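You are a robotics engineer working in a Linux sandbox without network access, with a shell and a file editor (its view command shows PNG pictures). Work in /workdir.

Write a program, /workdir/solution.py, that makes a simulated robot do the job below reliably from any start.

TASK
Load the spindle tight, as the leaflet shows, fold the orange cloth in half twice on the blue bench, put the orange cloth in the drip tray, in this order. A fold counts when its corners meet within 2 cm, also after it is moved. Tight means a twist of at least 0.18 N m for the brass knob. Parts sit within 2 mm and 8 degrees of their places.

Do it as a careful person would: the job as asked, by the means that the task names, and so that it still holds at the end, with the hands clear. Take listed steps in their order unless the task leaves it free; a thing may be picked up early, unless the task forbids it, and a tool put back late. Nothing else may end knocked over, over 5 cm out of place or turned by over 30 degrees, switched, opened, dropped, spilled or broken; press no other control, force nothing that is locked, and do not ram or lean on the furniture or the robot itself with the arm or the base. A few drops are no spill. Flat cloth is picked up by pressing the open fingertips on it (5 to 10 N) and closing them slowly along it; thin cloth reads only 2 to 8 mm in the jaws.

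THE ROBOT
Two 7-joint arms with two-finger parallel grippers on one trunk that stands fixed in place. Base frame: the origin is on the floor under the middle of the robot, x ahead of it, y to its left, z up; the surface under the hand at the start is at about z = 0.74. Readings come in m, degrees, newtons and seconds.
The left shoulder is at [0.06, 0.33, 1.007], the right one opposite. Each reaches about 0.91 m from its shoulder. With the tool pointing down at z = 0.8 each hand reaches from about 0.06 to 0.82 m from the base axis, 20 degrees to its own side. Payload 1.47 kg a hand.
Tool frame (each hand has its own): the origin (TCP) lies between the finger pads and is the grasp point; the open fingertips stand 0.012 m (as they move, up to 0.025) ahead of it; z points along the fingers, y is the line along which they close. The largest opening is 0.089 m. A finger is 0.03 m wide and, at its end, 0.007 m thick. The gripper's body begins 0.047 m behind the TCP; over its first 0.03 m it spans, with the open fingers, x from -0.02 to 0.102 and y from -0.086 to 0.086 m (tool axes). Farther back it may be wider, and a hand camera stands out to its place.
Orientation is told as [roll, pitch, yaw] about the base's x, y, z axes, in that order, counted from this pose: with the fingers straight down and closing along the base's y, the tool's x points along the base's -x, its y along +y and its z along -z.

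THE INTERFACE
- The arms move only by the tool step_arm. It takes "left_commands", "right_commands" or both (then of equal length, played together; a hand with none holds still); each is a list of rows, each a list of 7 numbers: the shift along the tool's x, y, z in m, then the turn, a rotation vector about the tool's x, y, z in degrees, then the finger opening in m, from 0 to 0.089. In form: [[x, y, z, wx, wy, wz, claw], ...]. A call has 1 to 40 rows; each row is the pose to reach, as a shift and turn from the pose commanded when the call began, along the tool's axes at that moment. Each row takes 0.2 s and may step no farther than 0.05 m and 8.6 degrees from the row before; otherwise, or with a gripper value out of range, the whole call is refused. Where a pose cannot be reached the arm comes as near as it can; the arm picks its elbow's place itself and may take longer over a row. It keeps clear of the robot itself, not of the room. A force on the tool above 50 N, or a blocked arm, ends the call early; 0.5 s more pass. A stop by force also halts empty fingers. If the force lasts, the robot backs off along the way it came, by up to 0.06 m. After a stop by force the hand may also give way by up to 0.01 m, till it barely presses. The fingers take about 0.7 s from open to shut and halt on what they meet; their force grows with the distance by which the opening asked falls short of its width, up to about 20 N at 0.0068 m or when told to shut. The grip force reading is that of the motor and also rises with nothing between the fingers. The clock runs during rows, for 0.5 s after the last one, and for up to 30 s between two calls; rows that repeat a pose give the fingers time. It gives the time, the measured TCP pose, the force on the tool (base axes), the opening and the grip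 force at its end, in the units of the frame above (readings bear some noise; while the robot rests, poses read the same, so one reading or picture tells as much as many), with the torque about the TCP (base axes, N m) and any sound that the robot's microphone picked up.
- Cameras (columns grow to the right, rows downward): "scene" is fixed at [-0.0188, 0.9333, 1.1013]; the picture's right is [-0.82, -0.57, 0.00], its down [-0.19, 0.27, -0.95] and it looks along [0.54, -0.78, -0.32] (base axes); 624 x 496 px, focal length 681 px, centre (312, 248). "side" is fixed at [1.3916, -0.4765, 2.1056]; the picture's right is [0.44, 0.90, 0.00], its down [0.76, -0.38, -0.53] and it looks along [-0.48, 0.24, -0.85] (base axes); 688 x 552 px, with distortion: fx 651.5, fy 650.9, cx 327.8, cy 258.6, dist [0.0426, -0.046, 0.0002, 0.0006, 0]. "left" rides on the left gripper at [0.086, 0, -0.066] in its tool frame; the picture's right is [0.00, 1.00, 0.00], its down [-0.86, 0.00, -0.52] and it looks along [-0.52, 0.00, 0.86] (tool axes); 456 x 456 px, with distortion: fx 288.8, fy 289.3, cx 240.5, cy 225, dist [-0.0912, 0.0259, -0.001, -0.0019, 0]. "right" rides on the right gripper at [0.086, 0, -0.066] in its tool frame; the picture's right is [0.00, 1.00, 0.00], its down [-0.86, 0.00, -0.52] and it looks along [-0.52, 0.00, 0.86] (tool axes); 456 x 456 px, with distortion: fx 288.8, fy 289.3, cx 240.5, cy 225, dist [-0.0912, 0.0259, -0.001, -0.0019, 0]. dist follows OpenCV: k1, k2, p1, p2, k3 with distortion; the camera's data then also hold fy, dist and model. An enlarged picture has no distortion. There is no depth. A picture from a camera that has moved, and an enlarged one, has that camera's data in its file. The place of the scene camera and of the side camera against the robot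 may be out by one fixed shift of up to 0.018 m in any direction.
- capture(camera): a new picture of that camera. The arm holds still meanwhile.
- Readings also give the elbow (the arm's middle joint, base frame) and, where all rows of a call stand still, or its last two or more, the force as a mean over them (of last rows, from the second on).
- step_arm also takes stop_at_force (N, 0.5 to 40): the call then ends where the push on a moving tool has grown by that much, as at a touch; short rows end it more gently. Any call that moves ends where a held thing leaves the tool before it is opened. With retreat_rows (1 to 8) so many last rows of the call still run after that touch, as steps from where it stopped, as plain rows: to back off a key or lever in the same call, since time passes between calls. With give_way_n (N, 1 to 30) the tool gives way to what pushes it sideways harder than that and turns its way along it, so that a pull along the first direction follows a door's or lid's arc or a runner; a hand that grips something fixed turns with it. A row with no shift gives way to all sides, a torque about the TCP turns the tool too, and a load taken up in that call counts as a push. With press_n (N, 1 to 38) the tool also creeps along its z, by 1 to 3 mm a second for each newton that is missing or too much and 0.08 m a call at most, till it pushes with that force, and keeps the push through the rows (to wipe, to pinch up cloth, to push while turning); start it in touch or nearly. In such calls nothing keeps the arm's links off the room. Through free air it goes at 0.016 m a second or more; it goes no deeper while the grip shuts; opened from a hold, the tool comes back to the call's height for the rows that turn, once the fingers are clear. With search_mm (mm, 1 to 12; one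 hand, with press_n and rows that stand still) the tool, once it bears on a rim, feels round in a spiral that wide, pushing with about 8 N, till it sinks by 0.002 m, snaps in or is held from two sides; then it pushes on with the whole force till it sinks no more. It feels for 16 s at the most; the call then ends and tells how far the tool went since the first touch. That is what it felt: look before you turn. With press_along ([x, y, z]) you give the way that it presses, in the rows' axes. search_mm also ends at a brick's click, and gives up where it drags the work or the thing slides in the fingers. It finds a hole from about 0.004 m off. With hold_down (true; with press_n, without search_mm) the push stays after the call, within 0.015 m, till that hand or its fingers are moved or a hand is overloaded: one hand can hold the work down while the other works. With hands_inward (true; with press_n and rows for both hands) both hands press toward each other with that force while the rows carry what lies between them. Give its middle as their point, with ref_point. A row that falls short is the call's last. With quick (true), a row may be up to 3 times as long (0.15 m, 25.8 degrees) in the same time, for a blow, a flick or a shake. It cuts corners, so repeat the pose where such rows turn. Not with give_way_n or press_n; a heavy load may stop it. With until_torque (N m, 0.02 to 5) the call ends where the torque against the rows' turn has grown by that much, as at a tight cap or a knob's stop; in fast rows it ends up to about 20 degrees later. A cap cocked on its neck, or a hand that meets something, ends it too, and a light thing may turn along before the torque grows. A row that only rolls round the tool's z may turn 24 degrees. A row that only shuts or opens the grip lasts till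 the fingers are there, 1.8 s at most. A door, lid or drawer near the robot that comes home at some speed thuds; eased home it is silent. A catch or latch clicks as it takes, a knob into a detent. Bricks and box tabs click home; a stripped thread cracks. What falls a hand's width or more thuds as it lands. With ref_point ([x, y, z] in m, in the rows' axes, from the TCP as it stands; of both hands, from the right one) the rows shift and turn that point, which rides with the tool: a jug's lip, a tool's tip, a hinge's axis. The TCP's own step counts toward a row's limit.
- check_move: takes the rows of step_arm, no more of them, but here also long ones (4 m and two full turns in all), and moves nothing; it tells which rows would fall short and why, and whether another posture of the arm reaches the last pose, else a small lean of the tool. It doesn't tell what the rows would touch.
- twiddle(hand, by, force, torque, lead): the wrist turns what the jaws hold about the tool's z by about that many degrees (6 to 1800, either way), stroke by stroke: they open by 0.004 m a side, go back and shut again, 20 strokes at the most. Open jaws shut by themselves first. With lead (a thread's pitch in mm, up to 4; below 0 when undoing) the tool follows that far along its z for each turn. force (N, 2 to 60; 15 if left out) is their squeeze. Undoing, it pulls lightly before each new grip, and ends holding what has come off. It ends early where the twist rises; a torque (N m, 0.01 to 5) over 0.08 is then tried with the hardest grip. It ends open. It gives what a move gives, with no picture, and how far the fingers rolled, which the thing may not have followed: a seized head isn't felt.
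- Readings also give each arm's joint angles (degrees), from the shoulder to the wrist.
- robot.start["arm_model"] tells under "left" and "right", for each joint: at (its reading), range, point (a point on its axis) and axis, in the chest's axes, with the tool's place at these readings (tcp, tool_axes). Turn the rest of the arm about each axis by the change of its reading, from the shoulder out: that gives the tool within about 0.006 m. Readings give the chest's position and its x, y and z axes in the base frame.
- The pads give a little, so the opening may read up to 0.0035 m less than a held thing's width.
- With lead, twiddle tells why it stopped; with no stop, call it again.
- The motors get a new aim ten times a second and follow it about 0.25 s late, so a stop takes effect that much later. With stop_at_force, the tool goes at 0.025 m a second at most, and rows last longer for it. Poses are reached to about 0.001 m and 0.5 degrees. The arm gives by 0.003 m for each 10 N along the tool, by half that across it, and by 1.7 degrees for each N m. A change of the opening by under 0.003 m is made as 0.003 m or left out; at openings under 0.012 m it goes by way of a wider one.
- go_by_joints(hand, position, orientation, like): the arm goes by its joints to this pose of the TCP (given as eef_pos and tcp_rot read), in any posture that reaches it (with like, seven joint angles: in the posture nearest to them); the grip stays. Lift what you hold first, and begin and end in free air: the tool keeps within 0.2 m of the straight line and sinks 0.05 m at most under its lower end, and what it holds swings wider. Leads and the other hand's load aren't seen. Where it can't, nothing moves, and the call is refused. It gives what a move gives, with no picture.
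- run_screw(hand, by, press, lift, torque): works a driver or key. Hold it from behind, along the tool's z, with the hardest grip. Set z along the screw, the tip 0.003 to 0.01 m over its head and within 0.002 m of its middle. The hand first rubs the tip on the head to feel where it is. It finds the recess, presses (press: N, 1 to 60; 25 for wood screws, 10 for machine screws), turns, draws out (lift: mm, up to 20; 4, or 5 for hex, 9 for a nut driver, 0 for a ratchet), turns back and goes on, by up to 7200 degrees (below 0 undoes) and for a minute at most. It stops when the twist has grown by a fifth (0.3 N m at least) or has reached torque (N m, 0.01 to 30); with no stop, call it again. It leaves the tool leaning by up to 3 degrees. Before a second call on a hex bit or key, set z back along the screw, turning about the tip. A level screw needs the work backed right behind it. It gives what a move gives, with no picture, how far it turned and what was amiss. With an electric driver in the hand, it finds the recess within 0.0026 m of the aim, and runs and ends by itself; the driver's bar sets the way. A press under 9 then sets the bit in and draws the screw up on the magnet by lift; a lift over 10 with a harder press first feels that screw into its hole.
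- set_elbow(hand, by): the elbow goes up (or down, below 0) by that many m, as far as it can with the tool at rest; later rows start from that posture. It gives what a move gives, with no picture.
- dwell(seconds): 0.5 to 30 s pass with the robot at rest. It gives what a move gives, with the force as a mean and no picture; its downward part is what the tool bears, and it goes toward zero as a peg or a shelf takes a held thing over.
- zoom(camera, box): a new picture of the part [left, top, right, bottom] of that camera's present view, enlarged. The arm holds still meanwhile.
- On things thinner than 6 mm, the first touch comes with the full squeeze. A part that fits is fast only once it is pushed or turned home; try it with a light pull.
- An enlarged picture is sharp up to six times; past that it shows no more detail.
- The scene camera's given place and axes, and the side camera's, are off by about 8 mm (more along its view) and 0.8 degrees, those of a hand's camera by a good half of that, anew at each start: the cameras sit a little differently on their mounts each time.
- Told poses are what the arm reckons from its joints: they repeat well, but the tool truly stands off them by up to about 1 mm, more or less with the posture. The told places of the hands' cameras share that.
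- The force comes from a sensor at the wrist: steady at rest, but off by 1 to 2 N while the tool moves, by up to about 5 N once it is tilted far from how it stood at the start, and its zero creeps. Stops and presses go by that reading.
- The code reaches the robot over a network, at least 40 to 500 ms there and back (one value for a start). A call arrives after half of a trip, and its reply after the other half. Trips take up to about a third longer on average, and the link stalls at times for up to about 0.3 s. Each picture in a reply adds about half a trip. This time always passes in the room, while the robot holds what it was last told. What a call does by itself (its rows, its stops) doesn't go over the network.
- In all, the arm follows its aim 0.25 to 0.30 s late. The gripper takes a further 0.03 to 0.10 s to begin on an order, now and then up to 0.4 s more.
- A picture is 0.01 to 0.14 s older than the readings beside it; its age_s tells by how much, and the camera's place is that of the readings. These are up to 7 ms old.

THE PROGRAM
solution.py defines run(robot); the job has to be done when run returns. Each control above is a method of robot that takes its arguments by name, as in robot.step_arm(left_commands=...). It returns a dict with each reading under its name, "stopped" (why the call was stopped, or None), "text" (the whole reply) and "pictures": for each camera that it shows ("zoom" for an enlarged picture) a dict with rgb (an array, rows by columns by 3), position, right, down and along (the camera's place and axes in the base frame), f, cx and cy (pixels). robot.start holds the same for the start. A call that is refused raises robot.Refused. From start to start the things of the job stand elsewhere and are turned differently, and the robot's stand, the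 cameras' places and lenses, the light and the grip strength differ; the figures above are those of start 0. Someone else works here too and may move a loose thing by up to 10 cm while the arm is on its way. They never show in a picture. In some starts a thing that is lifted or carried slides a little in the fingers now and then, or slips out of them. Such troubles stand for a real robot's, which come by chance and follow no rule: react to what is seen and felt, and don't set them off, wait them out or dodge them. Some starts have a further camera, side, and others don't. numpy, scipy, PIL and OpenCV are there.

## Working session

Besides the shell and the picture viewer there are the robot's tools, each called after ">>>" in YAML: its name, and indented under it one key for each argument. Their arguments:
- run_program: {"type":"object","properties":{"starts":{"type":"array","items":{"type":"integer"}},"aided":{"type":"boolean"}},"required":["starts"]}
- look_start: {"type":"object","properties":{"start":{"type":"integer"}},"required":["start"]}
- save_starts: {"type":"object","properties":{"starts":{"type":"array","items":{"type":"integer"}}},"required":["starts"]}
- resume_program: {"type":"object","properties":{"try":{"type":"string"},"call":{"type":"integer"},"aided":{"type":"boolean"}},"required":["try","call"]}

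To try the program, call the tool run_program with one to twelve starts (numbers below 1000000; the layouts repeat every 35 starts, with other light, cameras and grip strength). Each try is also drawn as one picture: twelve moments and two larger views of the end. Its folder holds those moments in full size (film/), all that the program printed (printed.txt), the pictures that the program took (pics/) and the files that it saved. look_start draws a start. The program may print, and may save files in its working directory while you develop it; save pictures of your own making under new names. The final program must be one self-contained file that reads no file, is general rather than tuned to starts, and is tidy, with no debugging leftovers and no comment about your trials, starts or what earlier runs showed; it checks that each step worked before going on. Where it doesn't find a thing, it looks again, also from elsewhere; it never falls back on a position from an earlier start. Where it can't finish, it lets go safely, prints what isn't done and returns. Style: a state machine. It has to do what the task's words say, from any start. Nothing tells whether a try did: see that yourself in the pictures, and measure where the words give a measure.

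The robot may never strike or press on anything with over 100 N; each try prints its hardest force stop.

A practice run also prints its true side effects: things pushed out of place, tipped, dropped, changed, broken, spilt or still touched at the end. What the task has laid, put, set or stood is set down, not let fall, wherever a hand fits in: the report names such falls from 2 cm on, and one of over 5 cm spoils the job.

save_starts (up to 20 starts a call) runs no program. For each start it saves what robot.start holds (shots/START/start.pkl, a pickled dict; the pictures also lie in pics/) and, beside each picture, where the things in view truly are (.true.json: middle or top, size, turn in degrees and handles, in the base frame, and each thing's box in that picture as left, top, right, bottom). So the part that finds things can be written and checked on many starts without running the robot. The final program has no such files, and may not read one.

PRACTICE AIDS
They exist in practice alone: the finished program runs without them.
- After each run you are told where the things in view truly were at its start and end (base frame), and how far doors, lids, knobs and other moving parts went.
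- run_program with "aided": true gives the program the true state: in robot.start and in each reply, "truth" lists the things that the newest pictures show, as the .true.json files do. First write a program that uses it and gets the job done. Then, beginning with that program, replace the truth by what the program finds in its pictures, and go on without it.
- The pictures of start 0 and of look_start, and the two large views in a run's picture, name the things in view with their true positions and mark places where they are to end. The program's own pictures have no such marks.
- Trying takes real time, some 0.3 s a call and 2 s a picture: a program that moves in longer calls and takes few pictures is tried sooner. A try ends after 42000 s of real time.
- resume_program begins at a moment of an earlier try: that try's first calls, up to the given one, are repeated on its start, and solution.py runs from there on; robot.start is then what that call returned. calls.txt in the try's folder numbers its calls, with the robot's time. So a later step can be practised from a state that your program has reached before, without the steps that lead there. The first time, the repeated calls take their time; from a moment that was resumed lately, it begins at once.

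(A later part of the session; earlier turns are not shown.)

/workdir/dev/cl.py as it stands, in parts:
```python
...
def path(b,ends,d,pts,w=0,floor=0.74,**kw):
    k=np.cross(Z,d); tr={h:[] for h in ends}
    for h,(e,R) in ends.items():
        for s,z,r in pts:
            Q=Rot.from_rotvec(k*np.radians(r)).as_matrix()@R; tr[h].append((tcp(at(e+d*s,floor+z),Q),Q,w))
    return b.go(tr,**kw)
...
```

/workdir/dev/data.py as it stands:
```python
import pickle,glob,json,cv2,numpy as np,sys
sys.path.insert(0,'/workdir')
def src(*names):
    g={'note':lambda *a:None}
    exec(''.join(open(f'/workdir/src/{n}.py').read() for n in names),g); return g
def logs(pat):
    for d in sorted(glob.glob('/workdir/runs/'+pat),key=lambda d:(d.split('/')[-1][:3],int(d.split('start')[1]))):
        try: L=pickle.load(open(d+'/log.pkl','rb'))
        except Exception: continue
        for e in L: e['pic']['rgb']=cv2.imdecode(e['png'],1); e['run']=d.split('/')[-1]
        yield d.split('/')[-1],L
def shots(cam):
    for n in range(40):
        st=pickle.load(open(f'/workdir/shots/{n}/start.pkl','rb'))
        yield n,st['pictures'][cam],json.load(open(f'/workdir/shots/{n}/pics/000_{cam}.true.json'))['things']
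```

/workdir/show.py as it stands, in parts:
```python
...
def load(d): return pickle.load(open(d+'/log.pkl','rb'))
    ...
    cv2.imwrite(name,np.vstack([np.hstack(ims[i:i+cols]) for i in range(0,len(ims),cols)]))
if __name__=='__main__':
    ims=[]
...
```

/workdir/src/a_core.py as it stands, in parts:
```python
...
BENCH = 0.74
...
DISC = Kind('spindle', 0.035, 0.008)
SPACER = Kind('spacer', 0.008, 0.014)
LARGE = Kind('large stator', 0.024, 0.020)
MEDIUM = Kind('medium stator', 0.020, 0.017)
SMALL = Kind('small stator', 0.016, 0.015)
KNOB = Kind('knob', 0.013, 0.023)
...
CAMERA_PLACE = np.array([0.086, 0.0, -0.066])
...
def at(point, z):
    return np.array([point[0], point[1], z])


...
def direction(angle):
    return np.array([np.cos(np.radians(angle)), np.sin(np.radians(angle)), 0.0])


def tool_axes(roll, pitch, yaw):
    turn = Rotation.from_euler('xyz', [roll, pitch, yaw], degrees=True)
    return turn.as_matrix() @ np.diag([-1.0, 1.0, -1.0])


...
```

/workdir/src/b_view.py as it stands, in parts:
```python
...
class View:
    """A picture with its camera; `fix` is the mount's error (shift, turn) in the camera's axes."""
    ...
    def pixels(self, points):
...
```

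View /workdir/v.png

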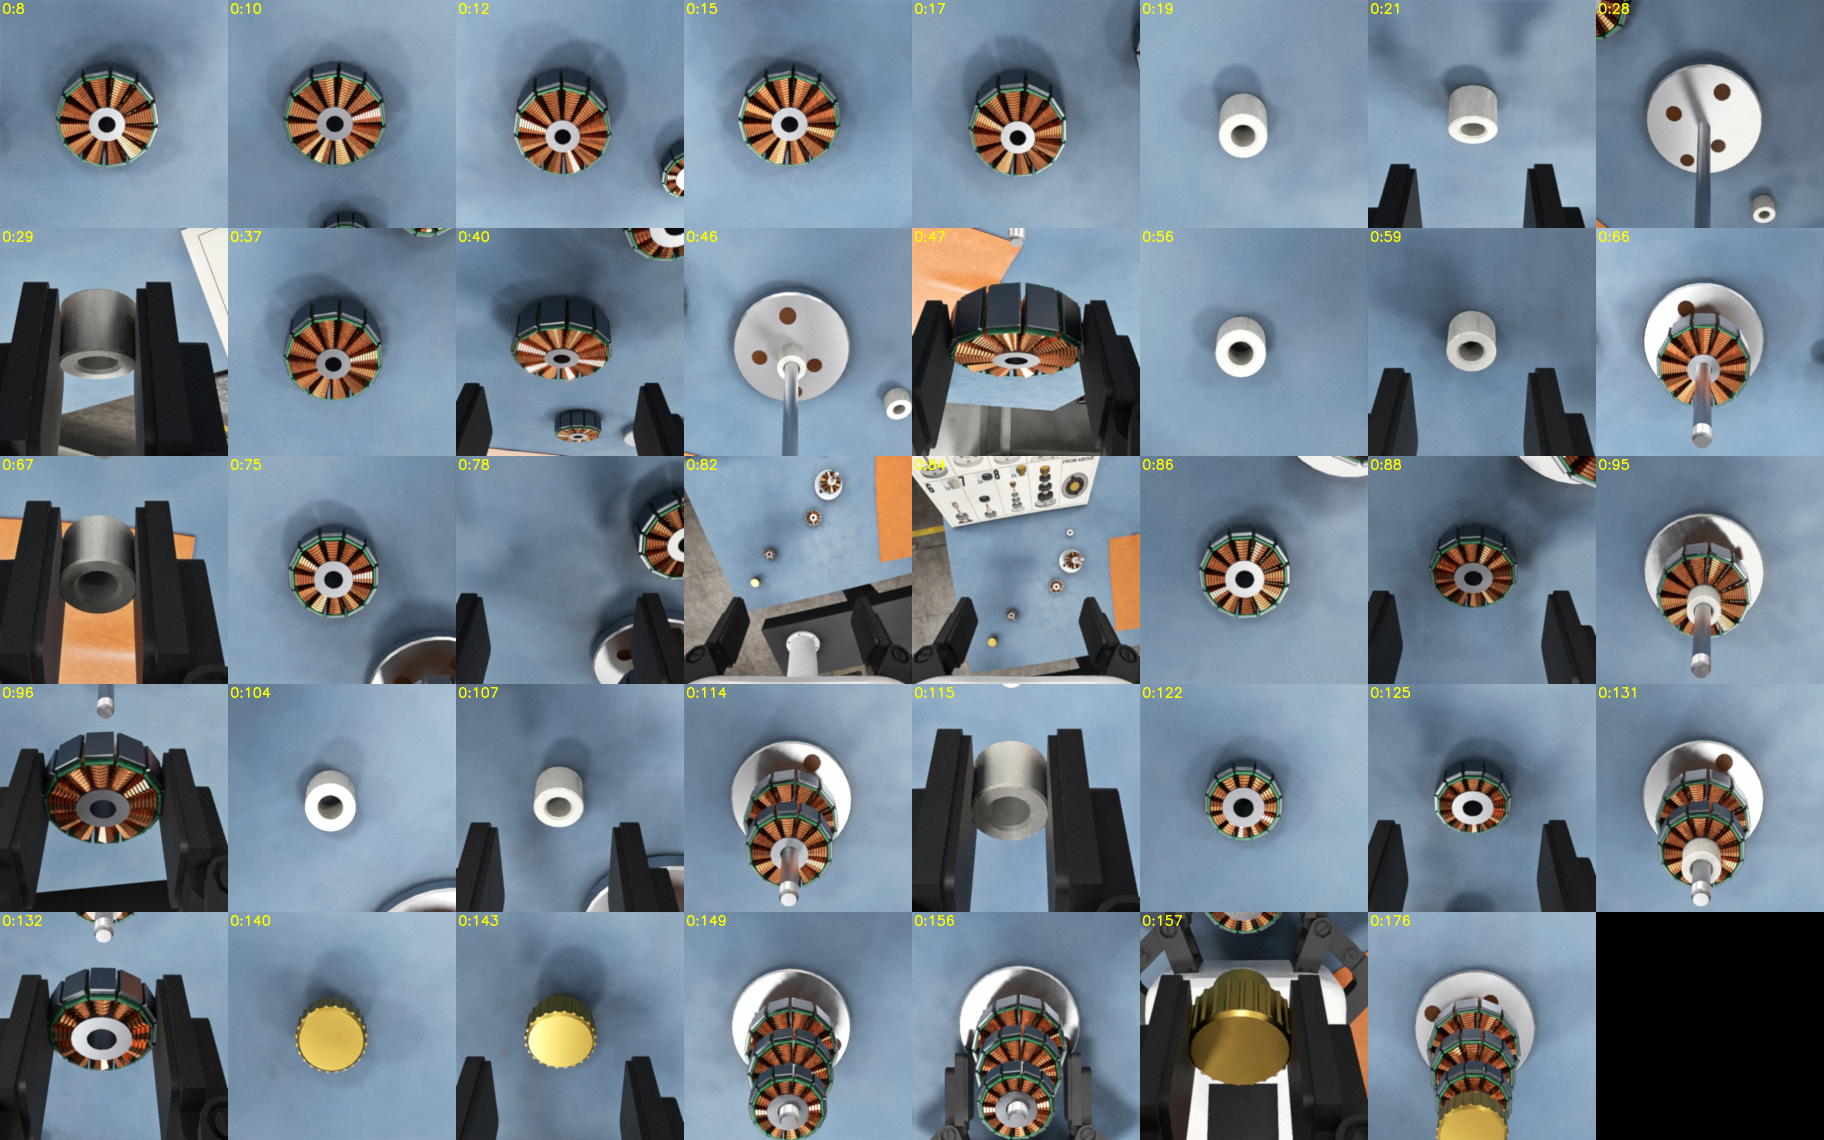

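```bash
cd /workdir && python3 - <<'E'
import sys; sys.path.insert(0,'dev')
from data import *
g=src('a_core','b_view')
np.set_printoptions(precision=4,suppress=True,linewidth=200)
for n in range(40):
    st=pickle.load(open(f'shots/{n}/start.pkl','rb'))
    out=[]
    for h in ('left','right'):
        p=st['pictures'][h]; A=g['tool_axes'](*st[h+'_tcp_rot'])
        out+= [A.T@(np.array(p['position'])-st[h+'_eef_pos']), round(np.degrees(np.arcsin(-(A.T@p['along'])[0])),1), p['rgb'].shape[:2], round(p['f']), round(p['cx']), round(p['cy']), np.array(p.get('dist',[0]))[:2]]
    print(n,*out)
E
```

```text
0 [ 0.087  -0.0004 -0.0673] 31.2 (456, 456) 289 240 225 [-0.0912  0.0259] [ 0.0871 -0.0002 -0.0679] 31.1 (456, 456) 289 240 225 [-0.0912  0.0259]
1 [ 0.0866  0.0009 -0.0679] 31.1 (456, 456) 289 240 225 [-0.0912  0.0259] [ 0.0863  0.0012 -0.0678] 31.2 (456, 456) 289 240 225 [-0.0912  0.0259]
2 [ 0.0866 -0.0004 -0.0672] 31.1 (456, 456) 289 240 225 [-0.0912  0.0259] [ 0.0865 -0.0006 -0.0676] 31.1 (456, 456) 289 240 225 [-0.0912  0.0259]
3 [ 0.0863 -0.0006 -0.0672] 31.2 (456, 456) 289 240 225 [-0.0912  0.0259] [ 0.0862 -0.0009 -0.0674] 31.2 (456, 456) 289 240 225 [-0.0912  0.0259]
4 [ 0.0847  0.     -0.0646] 31.1 (456, 456) 289 240 225 [-0.0912  0.0259] [ 0.0858  0.0001 -0.0675] 31.1 (456, 456) 289 240 225 [-0.0912  0.0259]
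5 [ 0.0866  0.0009 -0.0676] 31.1 (456, 456) 289 240 225 [-0.0912  0.0259] [ 0.0864  0.0009 -0.0679] 31.1 (456, 456) 289 240 225 [-0.0912  0.0259]
6 [ 0.0861  0.0004 -0.0676] 31.1 (456, 456) 289 240 225 [-0.0912  0.0259] [ 0.0855  0.0005 -0.0681] 31.2 (456, 456) 289 240 225 [-0.0912  0.0259]
7 [ 0.0868 -0.0002 -0.0672] 31.1 (456, 456) 289 240 225 [-0.0912  0.0259] [ 0.0873 -0.0007 -0.0675] 31.1 (456, 456) 289 240 225 [-0.0912  0.0259]
8 [ 0.0861 -0.0002 -0.0677] 31.1 (456, 456) 289 240 225 [-0.0912  0.0259] [ 0.0853 -0.0002 -0.0678] 31.1 (456, 456) 289 240 225 [-0.0912  0.0259]
9 [ 0.0857 -0.0001 -0.0677] 31.2 (456, 456) 289 240 225 [-0.0912  0.0259] [ 0.0855  0.0004 -0.0681] 31.2 (456, 456) 289 240 225 [-0.0912  0.0259]
10 [ 0.0864 -0.0002 -0.0674] 31.1 (456, 456) 289 240 225 [-0.0912  0.0259] [ 0.0862 -0.0009 -0.0679] 31.1 (456, 456) 289 240 225 [-0.0912  0.0259]
11 [ 0.0871 -0.0002 -0.0673] 31.2 (456, 456) 289 240 225 [-0.0912  0.0259] [ 0.0872  0.0002 -0.0676] 31.2 (456, 456) 289 240 225 [-0.0912  0.0259]
12 [ 0.0872  0.     -0.0673] 31.1 (456, 456) 289 240 225 [-0.0912  0.0259] [ 0.0874 -0.0003 -0.0677] 31.1 (456, 456) 289 240 225 [-0.0912  0.0259]
13 [ 0.0865  0.0006 -0.0675] 31.1 (456, 456) 289 240 225 [-0.0912  0.0259] [ 0.0863  0.0009 -0.068 ] 31.2 (456, 456) 289 240 225 [-0.0912  0.0259]
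14 [ 0.0862  0.0007 -0.0677] 31.1 (456, 456) 289 240 225 [-0.0912  0.0259] [ 0.0856  0.0005 -0.0679] 31.1 (456, 456) 289 240 225 [-0.0912  0.0259]
15 [ 0.0859  0.0004 -0.0676] 31.1 (456, 456) 289 240 225 [-0.0912  0.0259] [ 0.0856  0.0004 -0.0679] 31.1 (456, 456) 289 240 225 [-0.0912  0.0259]
16 [ 0.0868  0.0003 -0.0677] 31.1 (456, 456) 289 240 225 [-0.0912  0.0259] [ 0.0874  0.0004 -0.0679] 31.2 (456, 456) 289 240 225 [-0.0912  0.0259]
17 [ 0.0862  0.0008 -0.0675] 31.1 (456, 456) 289 240 225 [-0.0912  0.0259] [ 0.0864  0.001  -0.0674] 31.1 (456, 456) 289 240 225 [-0.0912  0.0259]
18 [ 0.0858  0.0006 -0.0663] 31.2 (456, 456) 289 240 225 [-0.0912  0.0259] [ 0.0863  0.0012 -0.0679] 31.2 (456, 456) 289 240 225 [-0.0912  0.0259]
19 [ 0.0868  0.0005 -0.0676] 31.1 (456, 456) 289 240 225 [-0.0912  0.0259] [ 0.087   0.0011 -0.068 ] 31.1 (456, 456) 289 240 225 [-0.0912  0.0259]
20 [ 0.087   0.0006 -0.0679] 31.1 (456, 456) 289 240 225 [-0.0912  0.0259] [ 0.0874  0.0005 -0.0681] 31.1 (456, 456) 289 240 225 [-0.0912  0.0259]
21 [ 0.0857  0.0001 -0.0676] 31.1 (456, 456) 289 240 225 [-0.0912  0.0259] [ 0.0856  0.0005 -0.0678] 31.1 (456, 456) 289 240 225 [-0.0912  0.0259]
22 [ 0.0859 -0.0005 -0.0676] 31.2 (456, 456) 289 240 225 [-0.0912  0.0259] [ 0.0857 -0.0008 -0.0682] 31.2 (456, 456) 289 240 225 [-0.0912  0.0259]
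23 [ 0.0861  0.0003 -0.067 ] 31.2 (456, 456) 289 240 225 [-0.0912  0.0259] [ 0.0859  0.0003 -0.0674] 31.2 (456, 456) 289 240 225 [-0.0912  0.0259]
24 [ 0.0864  0.0009 -0.0677] 31.1 (456, 456) 289 240 225 [-0.0912  0.0259] [ 0.0865  0.0012 -0.0681] 31.1 (456, 456) 289 240 225 [-0.0912  0.0259]
25 [ 0.086  -0.0006 -0.0677] 31.1 (456, 456) 289 240 225 [-0.0912  0.0259] [ 0.0857 -0.0009 -0.0679] 31.1 (456, 456) 289 240 225 [-0.0912  0.0259]
26 [ 0.087   0.0003 -0.0675] 31.2 (456, 456) 289 240 225 [-0.0912  0.0259] [ 0.0871  0.0005 -0.0678] 31.2 (456, 456) 289 240 225 [-0.0912  0.0259]
27 [ 0.087  -0.0004 -0.0676] 31.0 (456, 456) 289 240 225 [-0.0912  0.0259] [ 0.0872 -0.0008 -0.068 ] 31.1 (456, 456) 289 240 225 [-0.0912  0.0259]
28 [ 0.087  -0.0006 -0.0675] 31.1 (456, 456) 289 240 225 [-0.0912  0.0259] [ 0.0871 -0.0008 -0.068 ] 31.1 (456, 456) 289 240 225 [-0.0912  0.0259]
29 [ 0.0866  0.0005 -0.0678] 31.2 (456, 456) 289 240 225 [-0.0912  0.0259] [ 0.0869  0.0008 -0.0679] 31.2 (456, 456) 289 240 225 [-0.0912  0.0259]
30 [ 0.0855  0.0002 -0.0674] 31.1 (456, 456) 289 240 225 [-0.0912  0.0259] [ 0.0852 -0.0001 -0.0681] 31.1 (456, 456) 289 240 225 [-0.0912  0.0259]
31 [ 0.0861  0.0004 -0.067 ] 31.1 (456, 456) 289 240 225 [-0.0912  0.0259] [ 0.0864  0.0006 -0.0673] 31.1 (456, 456) 289 240 225 [-0.0912  0.0259]
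32 [ 0.0857 -0.0006 -0.0677] 31.2 (456, 456) 289 240 225 [-0.0912  0.0259] [ 0.0858 -0.0004 -0.0679] 31.1 (456, 456) 289 240 225 [-0.0912  0.0259]
33 [ 0.0863  0.0007 -0.0673] 31.1 (456, 456) 289 240 225 [-0.0912  0.0259] [ 0.0863  0.0009 -0.0678] 31.1 (456, 456) 289 240 225 [-0.0912  0.0259]
34 [ 0.0868 -0.0002 -0.0676] 31.1 (456, 456) 289 240 225 [-0.0912  0.0259] [ 0.0875 -0.0003 -0.0678] 31.1 (456, 456) 289 240 225 [-0.0912  0.0259]
35 [ 0.086  -0.0007 -0.0677] 31.1 (456, 456) 289 240 225 [-0.0912  0.0259] [ 0.0855 -0.0007 -0.0679] 31.1 (456, 456) 289 240 225 [-0.0912  0.0259]
36 [ 0.0869 -0.0003 -0.0671] 31.3 (456, 456) 289 240 225 [-0.0912  0.0259] [ 0.087  -0.0005 -0.0675] 31.2 (456, 456) 289 240 225 [-0.0912  0.0259]
37 [ 0.0869 -0.0003 -0.0675] 31.2 (456, 456) 289 240 225 [-0.0912  0.0259] [ 0.0876 -0.0003 -0.0678] 31.2 (456, 456) 289 240 225 [-0.0912  0.0259]
38 [ 0.0861  0.0001 -0.0673] 31.2 (456, 456) 289 240 225 [-0.0912  0.0259] [ 0.0857 -0.0004 -0.0675] 31.2 (456, 456) 289 240 225 [-0.0912  0.0259]
39 [ 0.0868 -0.0005 -0.0675] 31.1 (456, 456) 289 240 225 [-0.0912  0.0259] [ 0.0871 -0.0008 -0.0679] 31.2 (456, 456) 289 240 225 [-0.0912  0.0259]
```

```bash
cd /workdir && python3 - <<'E'
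import sys; sys.path.insert(0,'dev')
from data import *
g=src('a_core','b_view')
np.set_printoptions(precision=2,suppress=True,linewidth=200)
for name,L in logs('031_start*'):
    if name[-2:] not in ('14','t0'): continue
    print(name)
    for e in L[:22]:
        h=e['cam']; p=e['pic']; A=g['tool_axes'](*e['read'][h+'_tcp_rot'])
        d=np.array(p['position'])-e['read'][h+'_eef_pos']
        R=A.T@np.array([p['right'],p['down'],p['along']]).T
        print(e['n'],e['kind_of'],1000*(A.T@d-[.086,0,-.066]),1000*(d-A@[.086,0,-.066]),e['read'][h+'_tcp_rot'],np.degrees(g['Rotation'].from_matrix(R).as_euler('zyx')),round(p['f']),round(p['cx'],1),round(p['cy'],1),p.get('age_s'))
E
```

```text
031_start0
4 capture [ 0.38  0.05 -1.95] [-0.04 -0.03  1.98] [0.1, 11.9, 164.9] [ 90.03 -31.09   0.12] 289 240.5 225.0 0.044
6 capture [ 0.45  0.02 -1.52] [-0.39  0.05  1.53] [0.2, 31.0, 171.2] [ 89.99 -31.09   0.09] 289 240.5 225.0 0.021
8 zoom [-0.09  0.38 -1.7 ] [-0.17 -0.36  1.7 ] [-0.1, 0.0, 167.9] [ 89.97 -31.13   0.09] 953 227.2 392.8 0.027
10 zoom [ 0.65  0.82 -1.8 ] [-0.95 -0.46  1.8 ] [-0.2, 0.0, 77.9] [ 90.06 -31.2    0.06] 958 227.3 392.0 0.05
12 zoom [ 0.15 -0.24 -1.79] [-0.74 -0.42  1.6 ] [0.2, -22.1, 12.8] [ 89.95 -31.14  -0.1 ] 748 226.6 590.7 0.025
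15 zoom [ 0.1  -0.36 -1.65] [-0.32  0.18  1.65] [-0.2, -0.1, -102.2] [ 90.13 -31.02   0.04] 950 225.5 390.7 0.049
17 zoom [-0.23 -0.56 -1.75] [-0.69 -0.17  1.7 ] [-0.2, -22.1, -37.2] [ 90.12 -31.04  -0.04] 747 226.5 595.8 0.021
19 zoom [ 0.12 -0.57 -1.49] [-0.88 -0.    1.34] [0.1, -21.9, -40.2] [ 90.08 -31.12   0.  ] 1192 222.4 745.6 0.022
21 zoom [ 0.49 -0.61 -1.53] [-1.18  0.2   1.24] [0.1, -21.9, -40.2] [ 90.09 -31.14  -0.01] 838 230.4 220.2 0.04
28 zoom [ 0.01 -0.88 -1.97] [-1.13 -0.2   1.82] [-0.1, -22.0, -39.9] [ 90.11 -31.11   0.01] 689 226.6 536.9 0.034
29 zoom [-0.08 -0.74 -2.15] [-1.03 -0.1   2.02] [-0.1, -22.0, -39.9] [ 90.13 -31.13  -0.03] 1183 227.2 -41.0 0.041
37 zoom [-0.32 -0.38 -1.73] [-0.48  0.21  1.72] [0.0, -22.6, -69.6] [ 90.05 -31.02  -0.02] 806 219.3 564.8 0.05
40 zoom [-0.04 -0.61 -0.91] [-0.68  0.07  0.86] [0.0, -21.8, -70.1] [ 89.99 -31.19  -0.13] 577 228.3 221.2 0.043
46 zoom [-0.02 -0.52 -1.65] [-0.69  0.39  1.54] [0.0, -21.9, -70.0] [ 90.11 -31.1   -0.02] 685 229.1 536.4 0.022
47 zoom [ 0.1  -0.58 -1.7 ] [-0.79  0.49  1.54] [0.0, -21.9, -70.0] [ 90.1  -31.09  -0.01] 670 226.9 52.0 0.019
56 zoom [ 0.4  -0.52 -1.3 ] [-0.52  0.4   1.3 ] [-0.1, 0.0, -90.0] [ 90.   -31.05  -0.04] 1445 219.6 510.8 0.027
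59 zoom [ 0.1  -0.72 -1.5 ] [-0.72  0.1   1.5 ] [-0.1, 0.0, -90.0] [ 90.   -31.06  -0.03] 882 227.3 166.7 0.05
66 zoom [-0.8  -0.73 -1.3 ] [-0.73 -0.8   1.3 ] [0.1, 0.0, -89.9] [ 90.13 -31.1    0.06] 846 225.7 394.6 0.02
67 zoom [-1.   -0.73 -1.5 ] [-0.73 -1.    1.5 ] [0.1, 0.0, -89.9] [ 90.16 -31.07   0.05] 1140 227.2 -53.7 0.026
75 zoom [ 0.95 -0.5  -1.96] [-1.06  0.23  1.95] [0.0, -0.3, -39.8] [ 90.05 -31.07  -0.07] 1079 229.3 429.1 0.02
78 zoom [ 0.85 -0.54 -1.5 ] [-0.99  0.13  1.5 ] [-0.1, 0.0, -40.0] [ 89.99 -31.09  -0.08] 661 226.1 178.7 0.027
82 capture [ 0.11  0.01 -2.41] [-0.38  0.08  2.39] [-0.2, 11.9, 165.0] [ 89.99 -31.11   0.11] 289 240.5 225.0 0.048
031_start14
4 capture [ 0.27 -0.67 -1.95] [0.04 0.68 1.96] [0.0, 12.0, 165.2] [ 89.94 -31.19   0.03] 289 240.5 225.0 0.032
6 capture [ 1.11  0.26 -1.32] [ 0.23 -0.31  1.7 ] [-0.1, 30.9, 170.8] [ 90.05 -31.18   0.09] 289 240.5 225.0 0.042
8 zoom [ 0.74 -0.64 -1.  ] [0.83 0.51 1.  ] [0.0, 0.2, 170.8] [ 90.04 -31.25   0.03] 965 228.9 391.4 0.04
10 zoom [ 0.06 -0.37 -1.6 ] [ 0.35 -0.12  1.6 ] [-0.1, -0.2, 80.7] [ 89.9  -31.18  -0.15] 950 225.5 394.0 0.048
12 zoom [-0.41  0.24 -1.24] [-0.15  0.2   1.3 ] [0.2, -22.1, 15.7] [ 89.89 -31.11  -0.09] 742 229.3 592.4 0.02
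15 zoom [ 0.94  0.48 -2.2 ] [0.61 0.85 2.2 ] [0.2, 0.2, -99.0] [ 90.05 -31.09   0.1 ] 951 228.9 387.3 0.018
17 zoom [-0.31  0.43 -1.72] [-0.06  0.56  1.7 ] [0.0, -22.1, -34.2] [ 90.   -31.05   0.07] 746 223.7 595.7 0.023
19 zoom [-0.83  1.25 -1.7 ] [0.74 1.02 1.89] [-0.2, -22.2, -30.0] [ 90.02 -30.98  -0.07] 1192 216.0 741.5 0.044
21 zoom [-0.16  0.14 -1.56] [-0.31  0.34  1.5 ] [-0.2, -22.1, -30.0] [ 90.   -31.02  -0.07] 832 225.9 217.2 0.046
27 zoom [-0.18 -0.1  -1.66] [-0.45  0.14  1.6 ] [-0.1, -22.1, -30.0] [ 90.02 -31.06   0.03] 694 230.4 535.1 0.038
28 zoom [-0.14 -0.24 -1.67] [-0.55  0.04  1.6 ] [-0.1, -22.1, -30.0] [ 90.05 -31.04   0.03] 1183 227.2 -36.9 0.034
36 zoom [-0.33  0.44 -1.42] [0.02 0.49 1.44] [0.0, -21.9, -30.0] [ 90.01 -31.05  -0.01] 812 223.8 565.6 0.036
39 zoom [-0.16  0.53 -1.29] [-0.02  0.62  1.26] [0.0, -21.8, -30.0] [ 90.03 -31.08  -0.  ] 572 228.3 220.2 0.039
45 zoom [-0.74 -0.05 -1.84] [-0.04 -0.04  1.99] [0.0, -22.2, -30.1] [ 89.96 -31.12  -0.09] 689 230.4 536.9 0.044
46 zoom [-0.91 -0.23 -1.99] [-0.04 -0.24  2.19] [0.0, -22.2, -30.1] [ 89.99 -31.1   -0.08] 668 226.9 53.4 0.02
54 zoom [ 0.33  0.74 -1.61] [0.08 0.82 1.6 ] [-0.3, -0.2, -29.9] [ 89.87 -30.98  -0.19] 1445 214.7 505.8 0.023
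57 zoom [ 0.19  0.46 -1.55] [0.07 0.48 1.55] [0.2, 0.3, -30.3] [ 90.   -31.04  -0.  ] 882 227.3 163.5 0.026
63 zoom [ 0.01 -0.76 -1.26] [-0.39 -0.66  1.25] [0.4, -0.1, -30.0] [ 90.03 -31.07   0.23] 846 228.7 396.3 0.034
64 zoom [ 0.02 -0.53 -1.36] [-0.29 -0.46  1.35] [0.4, -0.1, -30.0] [ 90.05 -31.06   0.2 ] 1160 227.2 -56.3 0.033
73 zoom [ 0.69  0.69 -1.8 ] [-0.26  0.96  1.8 ] [-0.1, -0.2, -30.1] [ 89.93 -31.    -0.07] 1079 229.3 436.8 0.034
76 zoom [ 0.16  0.71 -1.7 ] [0.22 0.7  1.7 ] [-0.1, 0.0, -30.0] [ 90.06 -31.1   -0.04] 657 229.6 173.1 0.024
83 zoom [ 0.39  0.42 -1.75] [-0.12  0.54  1.75] [0.3, 0.3, -30.1] [ 89.94 -31.07  -0.04] 850 230.3 387.7 0.039
```

```bash
mkdir -p /workdir/dev && cd /workdir && cat > dev/r1.py <<'E'
import sys; sys.path.insert(0,'/workdir/dev')
from data import *
g=src('a_core','b_view'); globals().update(g)
np.set_printoptions(precision=2,suppress=True,linewidth=220)
K={k.name:k for k in (DISC,SPACER,LARGE,MEDIUM,SMALL,KNOB)}
def plan(v,img,middle,half,step):
    t=np.arange(-round(half/step),round(half/step)+1)*step
    grid=middle+np.stack(np.meshgrid(t,t,[0],indexing='ij'),-1)[:,:,0]
    return grid,cv2.remap(img,v.pixels(grid).astype(np.float32),None,cv2.INTER_LINEAR,borderMode=cv2.BORDER_REPLICATE)
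def field(im,floor):
    im=cv2.GaussianBlur(im,(0,0),1.0)
    gx,gy=np.gradient(im,axis=(0,1))
    f=((gx+1j*gy)**2).mean(-1)
    return f/(np.abs(f)+floor**2)
def ring(f,r):
    n=int(r+3); z=np.add.outer(np.arange(-n,n+1),1j*np.arange(-n,n+1))
    w=np.maximum(0,1-np.abs(np.abs(z)-r)); T=w*np.exp(2j*np.angle(z))/w.sum()
    return cv2.filter2D(f.real.astype(np.float32),-1,T.real.astype(np.float32))+cv2.filter2D(f.imag.astype(np.float32),-1,T.imag.astype(np.float32))
if __name__=='__main__':
  prof={}; ims={}
  for name,L in logs('03[01]_start*'):
    for e in L:
        if e.get('tag')!='locate': continue
        k=K[e['kind']]; v=View(e['pic'],np.zeros(6)); st=0.00015
        grid,im=plan(v,np.log(v.rgb.astype(np.float32)+15),at(e['guess'],BENCH+k.height),k.radius+0.012,st)
        f=field(im,0.04)
        r0={'spindle':[.035],'knob':[.0118,.012]}.get(k.name,[.0042,.008 if k is SPACER else .0085])
        S=sum(ring(f,r/st) for r in r0); i=np.unravel_index(S.argmax(),S.shape)
        z=np.add.outer(np.arange(f.shape[0])-i[0],1j*(np.arange(f.shape[1])-i[1]))
        val=(f*np.exp(-2j*np.angle(z))).real; idx=np.round(np.abs(z)).astype(int)
        p=(np.bincount(idx.ravel(),val.ravel())/np.bincount(idx.ravel()))[:int((k.radius+0.003)/st)]
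        if np.linalg.norm(grid[i][:2]-e['guess'][:2])<0.009: prof.setdefault(k.name,[]).append(p)
  W=np.full((1200,1400,3),255,np.uint8)
  for j,(k,P) in enumerate(prof.items()):
    P=np.array(P); m=np.median(P,0); print(k,len(P),[(round(i*0.15,2),round(m[i],2)) for i in range(1,len(m)-1) if m[i]>=m[i-1] and m[i]>=m[i+1] and m[i]>0.2])
    for p in P: cv2.polylines(W,[np.c_[np.arange(len(p))*5.25,j*200+150-p*140].astype(np.int32)],False,(200,100,0),1)
    cv2.putText(W,k,(5,j*200+20),0,0.7,(0,0,0),2); cv2.line(W,(0,j*200+150),(1400,j*200+150),(0,0,0))
  for r in range(40): cv2.putText(W,str(r),(r*35,1195),0,0.4,(0,0,0),1)
  cv2.imwrite('/workdir/v.png',W)
E
python3 dev/r1.py
```

```text
large stator 55 [(4.05, np.float64(0.98)), (8.25, np.float64(0.59)), (8.55, np.float64(0.72)), (22.35, np.float64(0.38)), (22.95, np.float64(0.45)), (23.25, np.float64(0.43)), (23.55, np.float64(0.4)), (24.9, np.float64(0.26))]
spacer 41 [(4.2, np.float64(0.91)), (8.1, np.float64(0.47)), (8.4, np.float64(0.51))]
spindle 48 [(34.95, np.float64(0.45))]
medium stator 17 [(4.05, np.float64(0.97)), (4.35, np.float64(0.96)), (8.4, np.float64(0.74)), (17.1, np.float64(0.5)), (17.4, np.float64(0.51)), (17.85, np.float64(0.51)), (18.6, np.float64(0.46)), (19.5, np.float64(0.41)), (20.4, np.float64(0.24))]
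small stator 8 [(4.05, np.float64(0.98)), (8.4, np.float64(0.81)), (13.65, np.float64(0.51)), (13.95, np.float64(0.54)), (14.85, np.float64(0.47))]
knob 9 [(11.85, np.float64(0.72)), (12.75, np.float64(0.37))]
```

View /workdir/v.png

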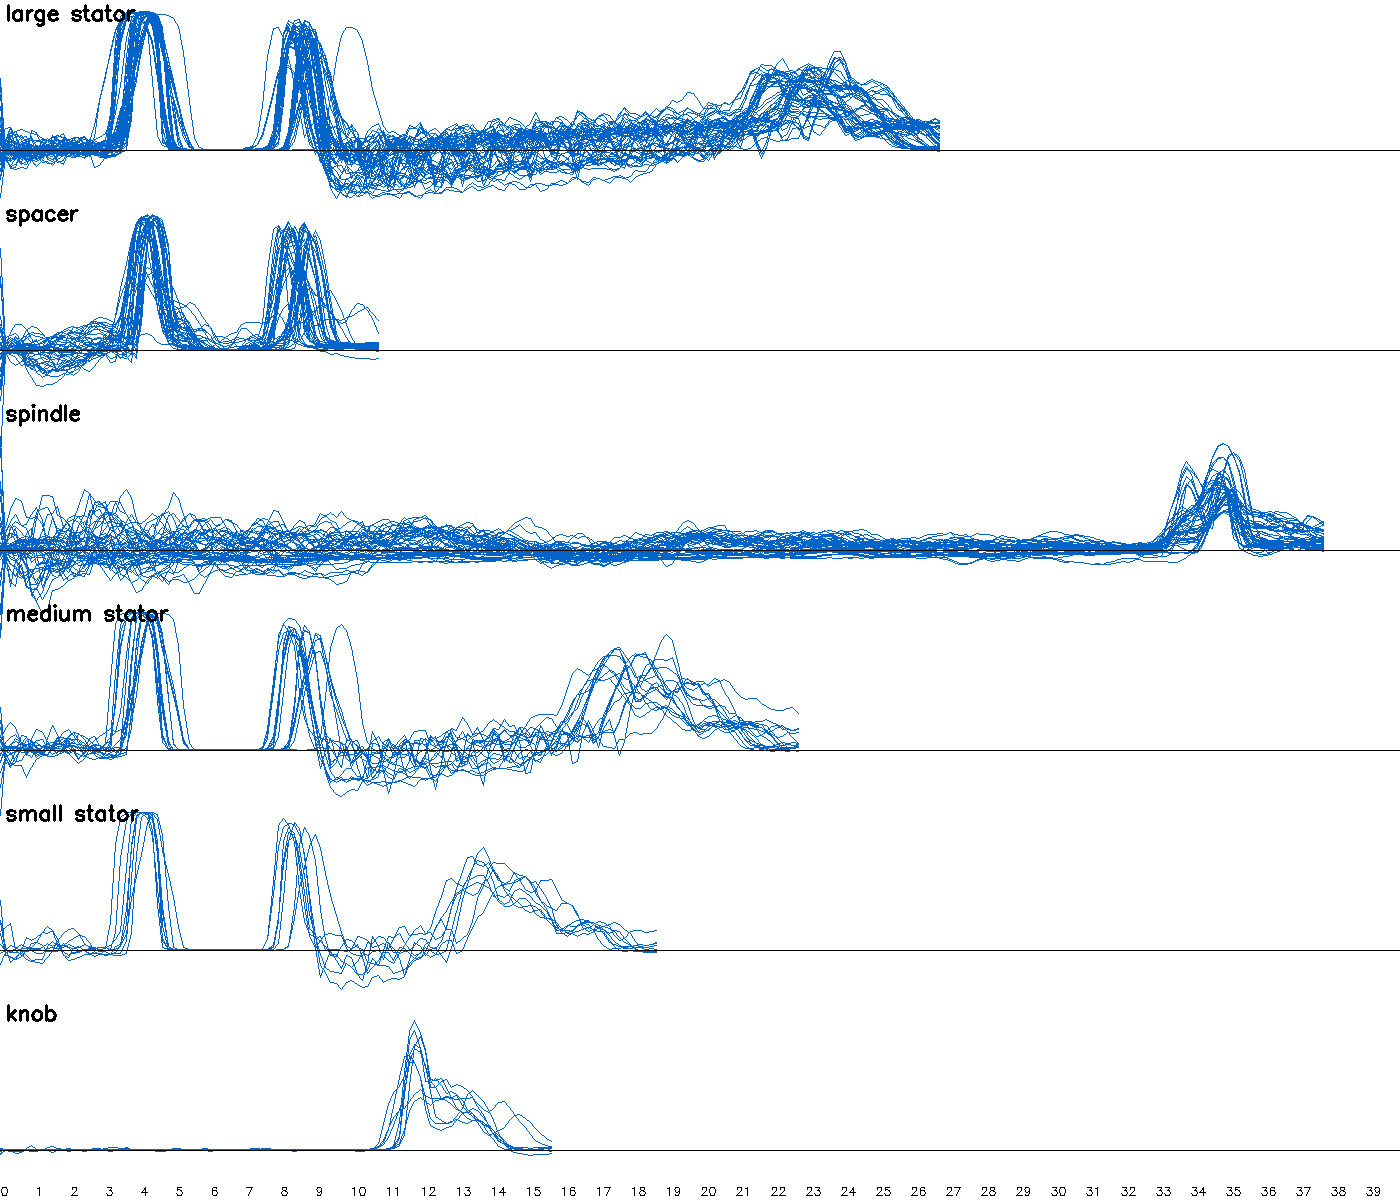

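```bash
cd /workdir && cat > dev/r2.py <<'E'
from r1 import *
RING={'spindle':[.035],'knob':[.0118],'spacer':[.0042,.008]}
def coarse(v,k,guess):
    st=0.0002
    grid,im=plan(v,np.log(v.rgb.astype(np.float32)+15),at(guess,BENCH+k.height),k.radius+0.014,st); f=field(im,0.04)
    r0=RING.get(k.name,[.0041,.0083]); best=(-1,)
    for sc in np.arange(0.92,1.09,0.01 if k is DISC else 0.02):
        S=sum(ring(f,r*sc/st) for r in r0)/len(r0); i=np.unravel_index(S.argmax(),S.shape)
        if S[i]>best[0]: best=(S[i],grid[i],sc)
    return best
def trace(v,c,r,reach=0.0008):
    rays=np.array([direction(a) for a in range(0,360,5)]); o=np.linspace(-reach,reach,33)
    px=v.pixels(c+rays[:,None]*(r+o)[:,None]).astype(np.float32)
    col=cv2.remap(cv2.GaussianBlur(v.rgb.astype(np.float32),(0,0),0.8),px,None,cv2.INTER_CUBIC)
    s=np.linalg.norm(np.gradient(col,axis=1),axis=2); w=np.maximum(s-0.6*s.max(1,keepdims=True),0)
    d=(w*o).sum(1)/(w.sum(1)+1e-9); ok=s.max(1)>0.3*np.median(s.max(1))
    return (c+rays*(r+d)[:,None])[ok]
def circle(P):
    def res(x): return np.hypot(*(P[:,:2]-x[:2]).T)-x[2]
    m=P[:,:2].mean(0); x=least_squares(res,[*m,np.hypot(*(P[:,:2]-m).T).mean()],loss='soft_l1',f_scale=0.00005,x_scale=0.001).x
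    return x
if __name__=='__main__':
  out={}
  for name,L in logs('031_start*'):
    obs=[]
    for e in L:
        if e.get('tag')!='locate': continue
        k=K[e['kind']]; v=View(e['pic'],np.zeros(6)); s,c,sc=coarse(v,k,e['guess'])
        if s<0.4 or np.linalg.norm((c-e['guess'])[:2])>0.013: print(name,e['n'],k.name,'skip',s); continue
        rings=[(r,(trace(v,c,r*sc)-v.centre)@v.axes) for r in RING.get(k.name,[.0041,.0083])]
        A=tool_axes(*e['read']['left_tcp_rot']); sin,cos=np.sin(np.radians(31.1)),np.cos(np.radians(31.1))
        obs.append(dict(n=e['n'],k=k.name,h=k.height,truth=e['guess'],rings=rings,told=(v.centre,v.axes),state=e['state'],rot=e['read']['left_tcp_rot'],z=e['read']['left_eef_pos'][2],s=s,
           tcp=(e['read']['left_eef_pos']+A@(CAMERA_PLACE+[0,0,-0.0016]),A@np.array([[0,1,0],[-cos,0,-sin],[-sin,0,cos]]).T)))
    out[name]=obs
  pickle.dump(out,open('/tmp/obs.pkl','wb'))
E
cat > dev/r3.py <<'E'
from r2 import *
out=pickle.load(open('/tmp/obs.pkl','rb'))
def cast(o,src,fix,P):
    c,A=o[src]; c=c+A@fix[:3]; ray=P@(A@Rotation.from_rotvec(fix[3:]).as_matrix()).T
    return c+ray*((BENCH+o['h']-c[2])/ray[:,2:])
for name,obs in out.items():
  R={}
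  for src in ('told','tcp'):
    keys=sorted({(o['k'],*np.round(o['truth'][:2],2)) for o in obs}); idx=[keys.index((o['k'],*np.round(o['truth'][:2],2))) for o in obs]
    x0=np.r_[np.zeros(6),np.array([k[1:] for k in keys]).ravel()]
    cen=[circle(cast(o,src,np.zeros(6),o['rings'][-1][1])) for o in obs]
    ray=[(at(c,BENCH+o['h'])-o[src][0])@o[src][1] for c,o in zip(cen,obs)]
    def res(x):
        r=[cast(o,src,x[:6],p[None])[0,:2]-x[6+2*i:8+2*i] for o,i,p in zip(obs,idx,ray)]
        sc=[np.median(np.hypot(*(cast(o,src,x[:6],o['rings'][0][1])-cast(o,src,x[:6],p[None]))[:,:2].T))-0.035 for o,p in zip(obs,ray) if o['k']=='spindle']
        return np.r_[np.ravel(r)/0.0003,np.array(sc)/0.0001,x[:3]/0.006,x[3:6]/0.01]
    x=least_squares(res,x0,loss='soft_l1',x_scale=0.001).x; r=res(x)[:2*len(obs)].reshape(-1,2)*0.3
    R[src]=r; print(name,src,'fix',x[:3]*1000,np.degrees(x[3:6]),'rms',np.sqrt((r**2).mean()).round(3))
    if src=='told': X=x
  if name[-2:] in('14','t0'):
    for j,o in enumerate(obs): print('  ',o['n'],o['k'][:6],np.round(o['rot']),round(o['z'],2),round(o['s'],2),R['told'][j],R['tcp'][j],'truth err',1000*(X[6+2*idx[j]:8+2*idx[j]]-o['truth'][:2])+R['told'][j],'radii',np.array([circle(cast(o,'told',X[:6],P))[2]*1000 for r,P in o['rings']]))
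E
cd dev && time python3 r2.py && time python3 r3.py
```

```text
031_start0 78 medium stator skip 0.17534928
031_start3 111 spacer skip 0.22744349
031_start3 114 spacer skip 0.23291564
031_start5 135 knob skip 0.23870602
031_start0 told fix [ 3.87 -1.61 -4.21] [-0.27 -0.11  0.43] rms 0.518
031_start0 tcp fix [ 3.67 -1.91 -4.17] [-0.36 -0.04  0.23] rms 0.477
   8 large  [ -0.   0. 168.] 0.9 0.92 [-0.1   0.04] [-0.12  0.07] truth err [-0.34 -0.2 ] radii [4.08 8.62]
   10 large  [-0.  0. 78.] 0.9 0.87 [-0.6   0.08] [-0.2   0.15] truth err [-0.84 -0.16] radii [4.11 8.61]
   12 large  [  0. -22.  13.] 0.91 0.91 [0.39 0.83] [0.23 0.58] truth err [0.15 0.59] radii [4.08 8.65]
   15 large  [  -0.   -0. -102.] 0.9 0.92 [-0.34  0.71] [-0.35  0.2 ] truth err [-0.58  0.47] radii [4.08 8.6 ]
   17 large  [ -0. -22. -37.] 0.91 0.94 [ 0.84 -0.29] [ 0.55 -0.3 ] truth err [ 0.6  -0.53] radii [4.07 8.67]
   19 spacer [  0. -22. -40.] 0.91 0.86 [ 0.33 -0.  ] [ 0.06 -0.05] truth err [-0.15  0.32] radii [4.21 8.45]
   21 spacer [  0. -22. -40.] 0.8 0.74 [-0.33  0.  ] [-0.06  0.05] truth err [-0.81  0.32] radii [4.09 8.39]
   28 spindl [ -0. -22. -40.] 0.91 0.81 [-0.84 -0.24] [-0.93  0.09] truth err [-0.46  0.59] radii [35.3]
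   37 large  [  0. -23. -70.] 0.91 0.9 [ 0.35 -0.72] [ 0.17 -0.65] truth err [ 0.12 -0.96] radii [4.09 8.64]
   40 large  [  0. -22. -70.] 0.8 0.8 [-0.19 -0.24] [-0.09 -0.17] truth err [-0.43 -0.47] radii [3.98 8.48]
   46 spindl [  0. -22. -70.] 0.91 0.71 [-0.49  0.13] [-0.81 -0.01] truth err [-0.12  0.96] radii [35.19]
   56 spacer [ -0.   0. -90.] 0.91 0.89 [-0.02  0.16] [-0.2  -0.14] truth err [-0.78  0.68] radii [4.2  8.44]
   59 spacer [ -0.   0. -90.] 0.8 0.84 [ 0.02 -0.16] [0.2  0.14] truth err [-0.73  0.37] radii [4.18 8.34]
   66 spindl [  0.   0. -90.] 0.91 0.61 [-0.74  0.44] [-0.26  0.94] truth err [-0.37  1.27] radii [35.06]
   75 medium [  0.  -0. -40.] 0.91 0.92 [0. 0.] [-0. -0.] truth err [-0.75  0.54] radii [4.1  8.62]
   86 medium [ -0.   0. 170.] 0.91 0.93 [0.16 0.18] [ 0.03 -0.07] truth err [0.13 0.22] radii [4.1  8.61]
   88 medium [ -0.   0. 170.] 0.8 0.92 [-0.16 -0.18] [-0.03  0.07] truth err [-0.19 -0.14] radii [4.08 8.56]
   95 spindl [ -0.   0. 170.] 0.91 0.58 [-0.07 -0.81] [ 0.   -0.89] truth err [0.31 0.02] radii [35.05]
   104 spacer [  0.   0. 140.] 0.92 0.9 [-0.19  0.36] [-0.16  0.03] truth err [-0.14  0.67] radii [4.21 8.47]
   107 spacer [ -0.  -0. 140.] 0.8 0.89 [ 0.19 -0.36] [ 0.16 -0.03] truth err [ 0.24 -0.05] radii [4.19 8.38]
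   114 spindl [  0.   0. 140.] 0.92 0.59 [-0.08 -1.19] [ 0.05 -1.31] truth err [ 0.29 -0.36] radii [35.04]
   122 small  [  0.   0. 140.] 0.91 0.9 [0.07 0.11] [ 0.19 -0.06] truth err [-0.34  0.45] radii [4.13 8.6 ]
   125 small  [  0.   0. 140.] 0.8 0.95 [-0.07 -0.11] [-0.19  0.06] truth err [-0.48  0.23] radii [4.05 8.58]
   131 spindl [  0.   0. 140.] 0.92 0.61 [ 0.19 -1.32] [ 0.05 -1.42] truth err [ 0.56 -0.49] radii [35.05]
   140 knob [ -0.  -0. 140.] 0.91 0.76 [-0.14 -0.07] [-0.08  0.16] truth err [-0.16  0.14] radii [12.13]
   143 knob [ -0.  -0. 140.] 0.81 0.77 [0.14 0.07] [ 0.08 -0.16] truth err [0.12 0.27] radii [12.03]
   149 spindl [   0.   -0. -137.] 0.92 0.59 [0.32 0.13] [0.07 0.04] truth err [0.7  0.96] radii [34.96]
   156 spindl [   0.    0. -137.] 0.92 0.57 [1.47 1.35] [1.23 0.87] truth err [1.84 2.18] radii [34.75]
   176 spindl [ 0.  0. 50.] 0.94 0.53 [1.13 0.63] [1.42 0.22] truth err [0.5  0.46] radii [34.81]
031_start1 told fix [ 2.37 -0.43 -2.83] [ 0.05 -0.17 -0.19] rms 0.735
031_start1 tcp fix [ 2.97 -0.52 -2.95] [ 0.02 -0.35  0.01] rms 0.767
031_start3 told fix [2.25 3.07 8.49] [ 0.74 -0.41  0.1 ] rms 0.293
031_start3 tcp fix [2.21 2.82 9.03] [ 0.77 -0.36  0.19] rms 0.333
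031_start5 told fix [ 1.16  2.27 -5.14] [-0.45  0.03  0.03] rms 0.908
031_start5 tcp fix [ 2.03  2.17 -5.14] [-0.42 -0.22  0.17] rms 0.931
031_start14 told fix [ 1.04 -1.31 15.43] [ 0.28  0.3  -0.27] rms 0.416
031_start14 tcp fix [ 0.25 -0.87 15.95] [ 0.46  0.47 -0.09] rms 0.431
   8 large  [  0.   0. 171.] 0.9 0.92 [0.07 0.09] [0.02 0.01] truth err [1.18 1.4 ] radii [4.15 8.58]
   10 large  [-0. -0. 81.] 0.9 0.89 [-0.62 -0.29] [-0.21 -0.33] truth err [0.5  1.03] radii [4.17 8.57]
   12 large  [  0. -22.  16.] 0.91 0.92 [0.15 0.13] [0.17 0.12] truth err [1.27 1.45] radii [4.16 8.6 ]
   15 large  [  0.   0. -99.] 0.9 0.92 [-0.02  0.48] [-0.06  0.42] truth err [1.1  1.79] radii [4.16 8.57]
   17 large  [  0. -22. -34.] 0.91 0.93 [ 0.02 -0.28] [0.07 0.07] truth err [1.14 1.03] radii [4.14 8.62]
   19 spacer [ -0. -22. -30.] 0.91 0.76 [ 0.43 -0.11] [-0.04 -0.28] truth err [0.52 0.98] radii [4.24 8.46]
   21 spacer [ -0. -22. -30.] 0.8 0.47 [-0.43  0.11] [0.04 0.28] truth err [-0.35  1.2 ] radii [4.09 8.07]
   27 spindl [ -0. -22. -30.] 0.91 0.8 [0.72 0.38] [0.59 0.39] truth err [0.16 2.5 ] radii [35.26]
   36 large  [  0. -22. -30.] 0.91 0.94 [-0.   -0.11] [-0.06  0.03] truth err [1.12 1.21] radii [4.13 8.62]
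   39 large  [  0. -22. -30.] 0.8 0.58 [0.07 0.06] [ 0.05 -0.42] truth err [1.19 1.37] radii [3.98 8.29]
   45 spindl [  0. -22. -30.] 0.91 0.8 [ 1.08 -0.56] [-0.07 -0.44] truth err [0.53 1.56] radii [35.3]
   54 spacer [ -0.  -0. -30.] 0.91 0.72 [-0.05  0.1 ] [-0.05 -0.17] truth err [-0.11  1.96] radii [4.23 8.45]
   57 spacer [  0.   0. -30.] 0.8 0.49 [ 0.05 -0.1 ] [0.05 0.17] truth err [-0.01  1.75] radii [4.19 8.2 ]
   63 spindl [  0.  -0. -30.] 0.91 0.6 [-0.65 -0.01] [0.1  1.18] truth err [-1.2   2.11] radii [35.06]
   73 medium [ -0.  -0. -30.] 0.91 0.91 [-0.1   0.11] [0.37 0.04] truth err [-0.74  1.44] radii [4.17 8.59]
   76 medium [ -0.   0. -30.] 0.8 0.61 [ 0.1  -0.11] [-0.37 -0.04] truth err [-0.53  1.22] radii [4.08 8.43]
   83 spindl [  0.   0. -30.] 0.91 0.61 [-1.42  0.03] [-1.6  -0.76] truth err [-0.97  2.15] radii [35.02]
031_start25 told fix [-0.33 -4.89  4.34] [ 0.06 -0.33 -0.06] rms 0.919
031_start25 tcp fix [-0.1  -4.86  4.31] [ 0.02 -0.45  0.09] rms 0.874
real	0m56.334s
user	0m54.577s
sys	0m1.342s

real	0m6.580s
user	0m6.418s
sys	0m0.104s
```

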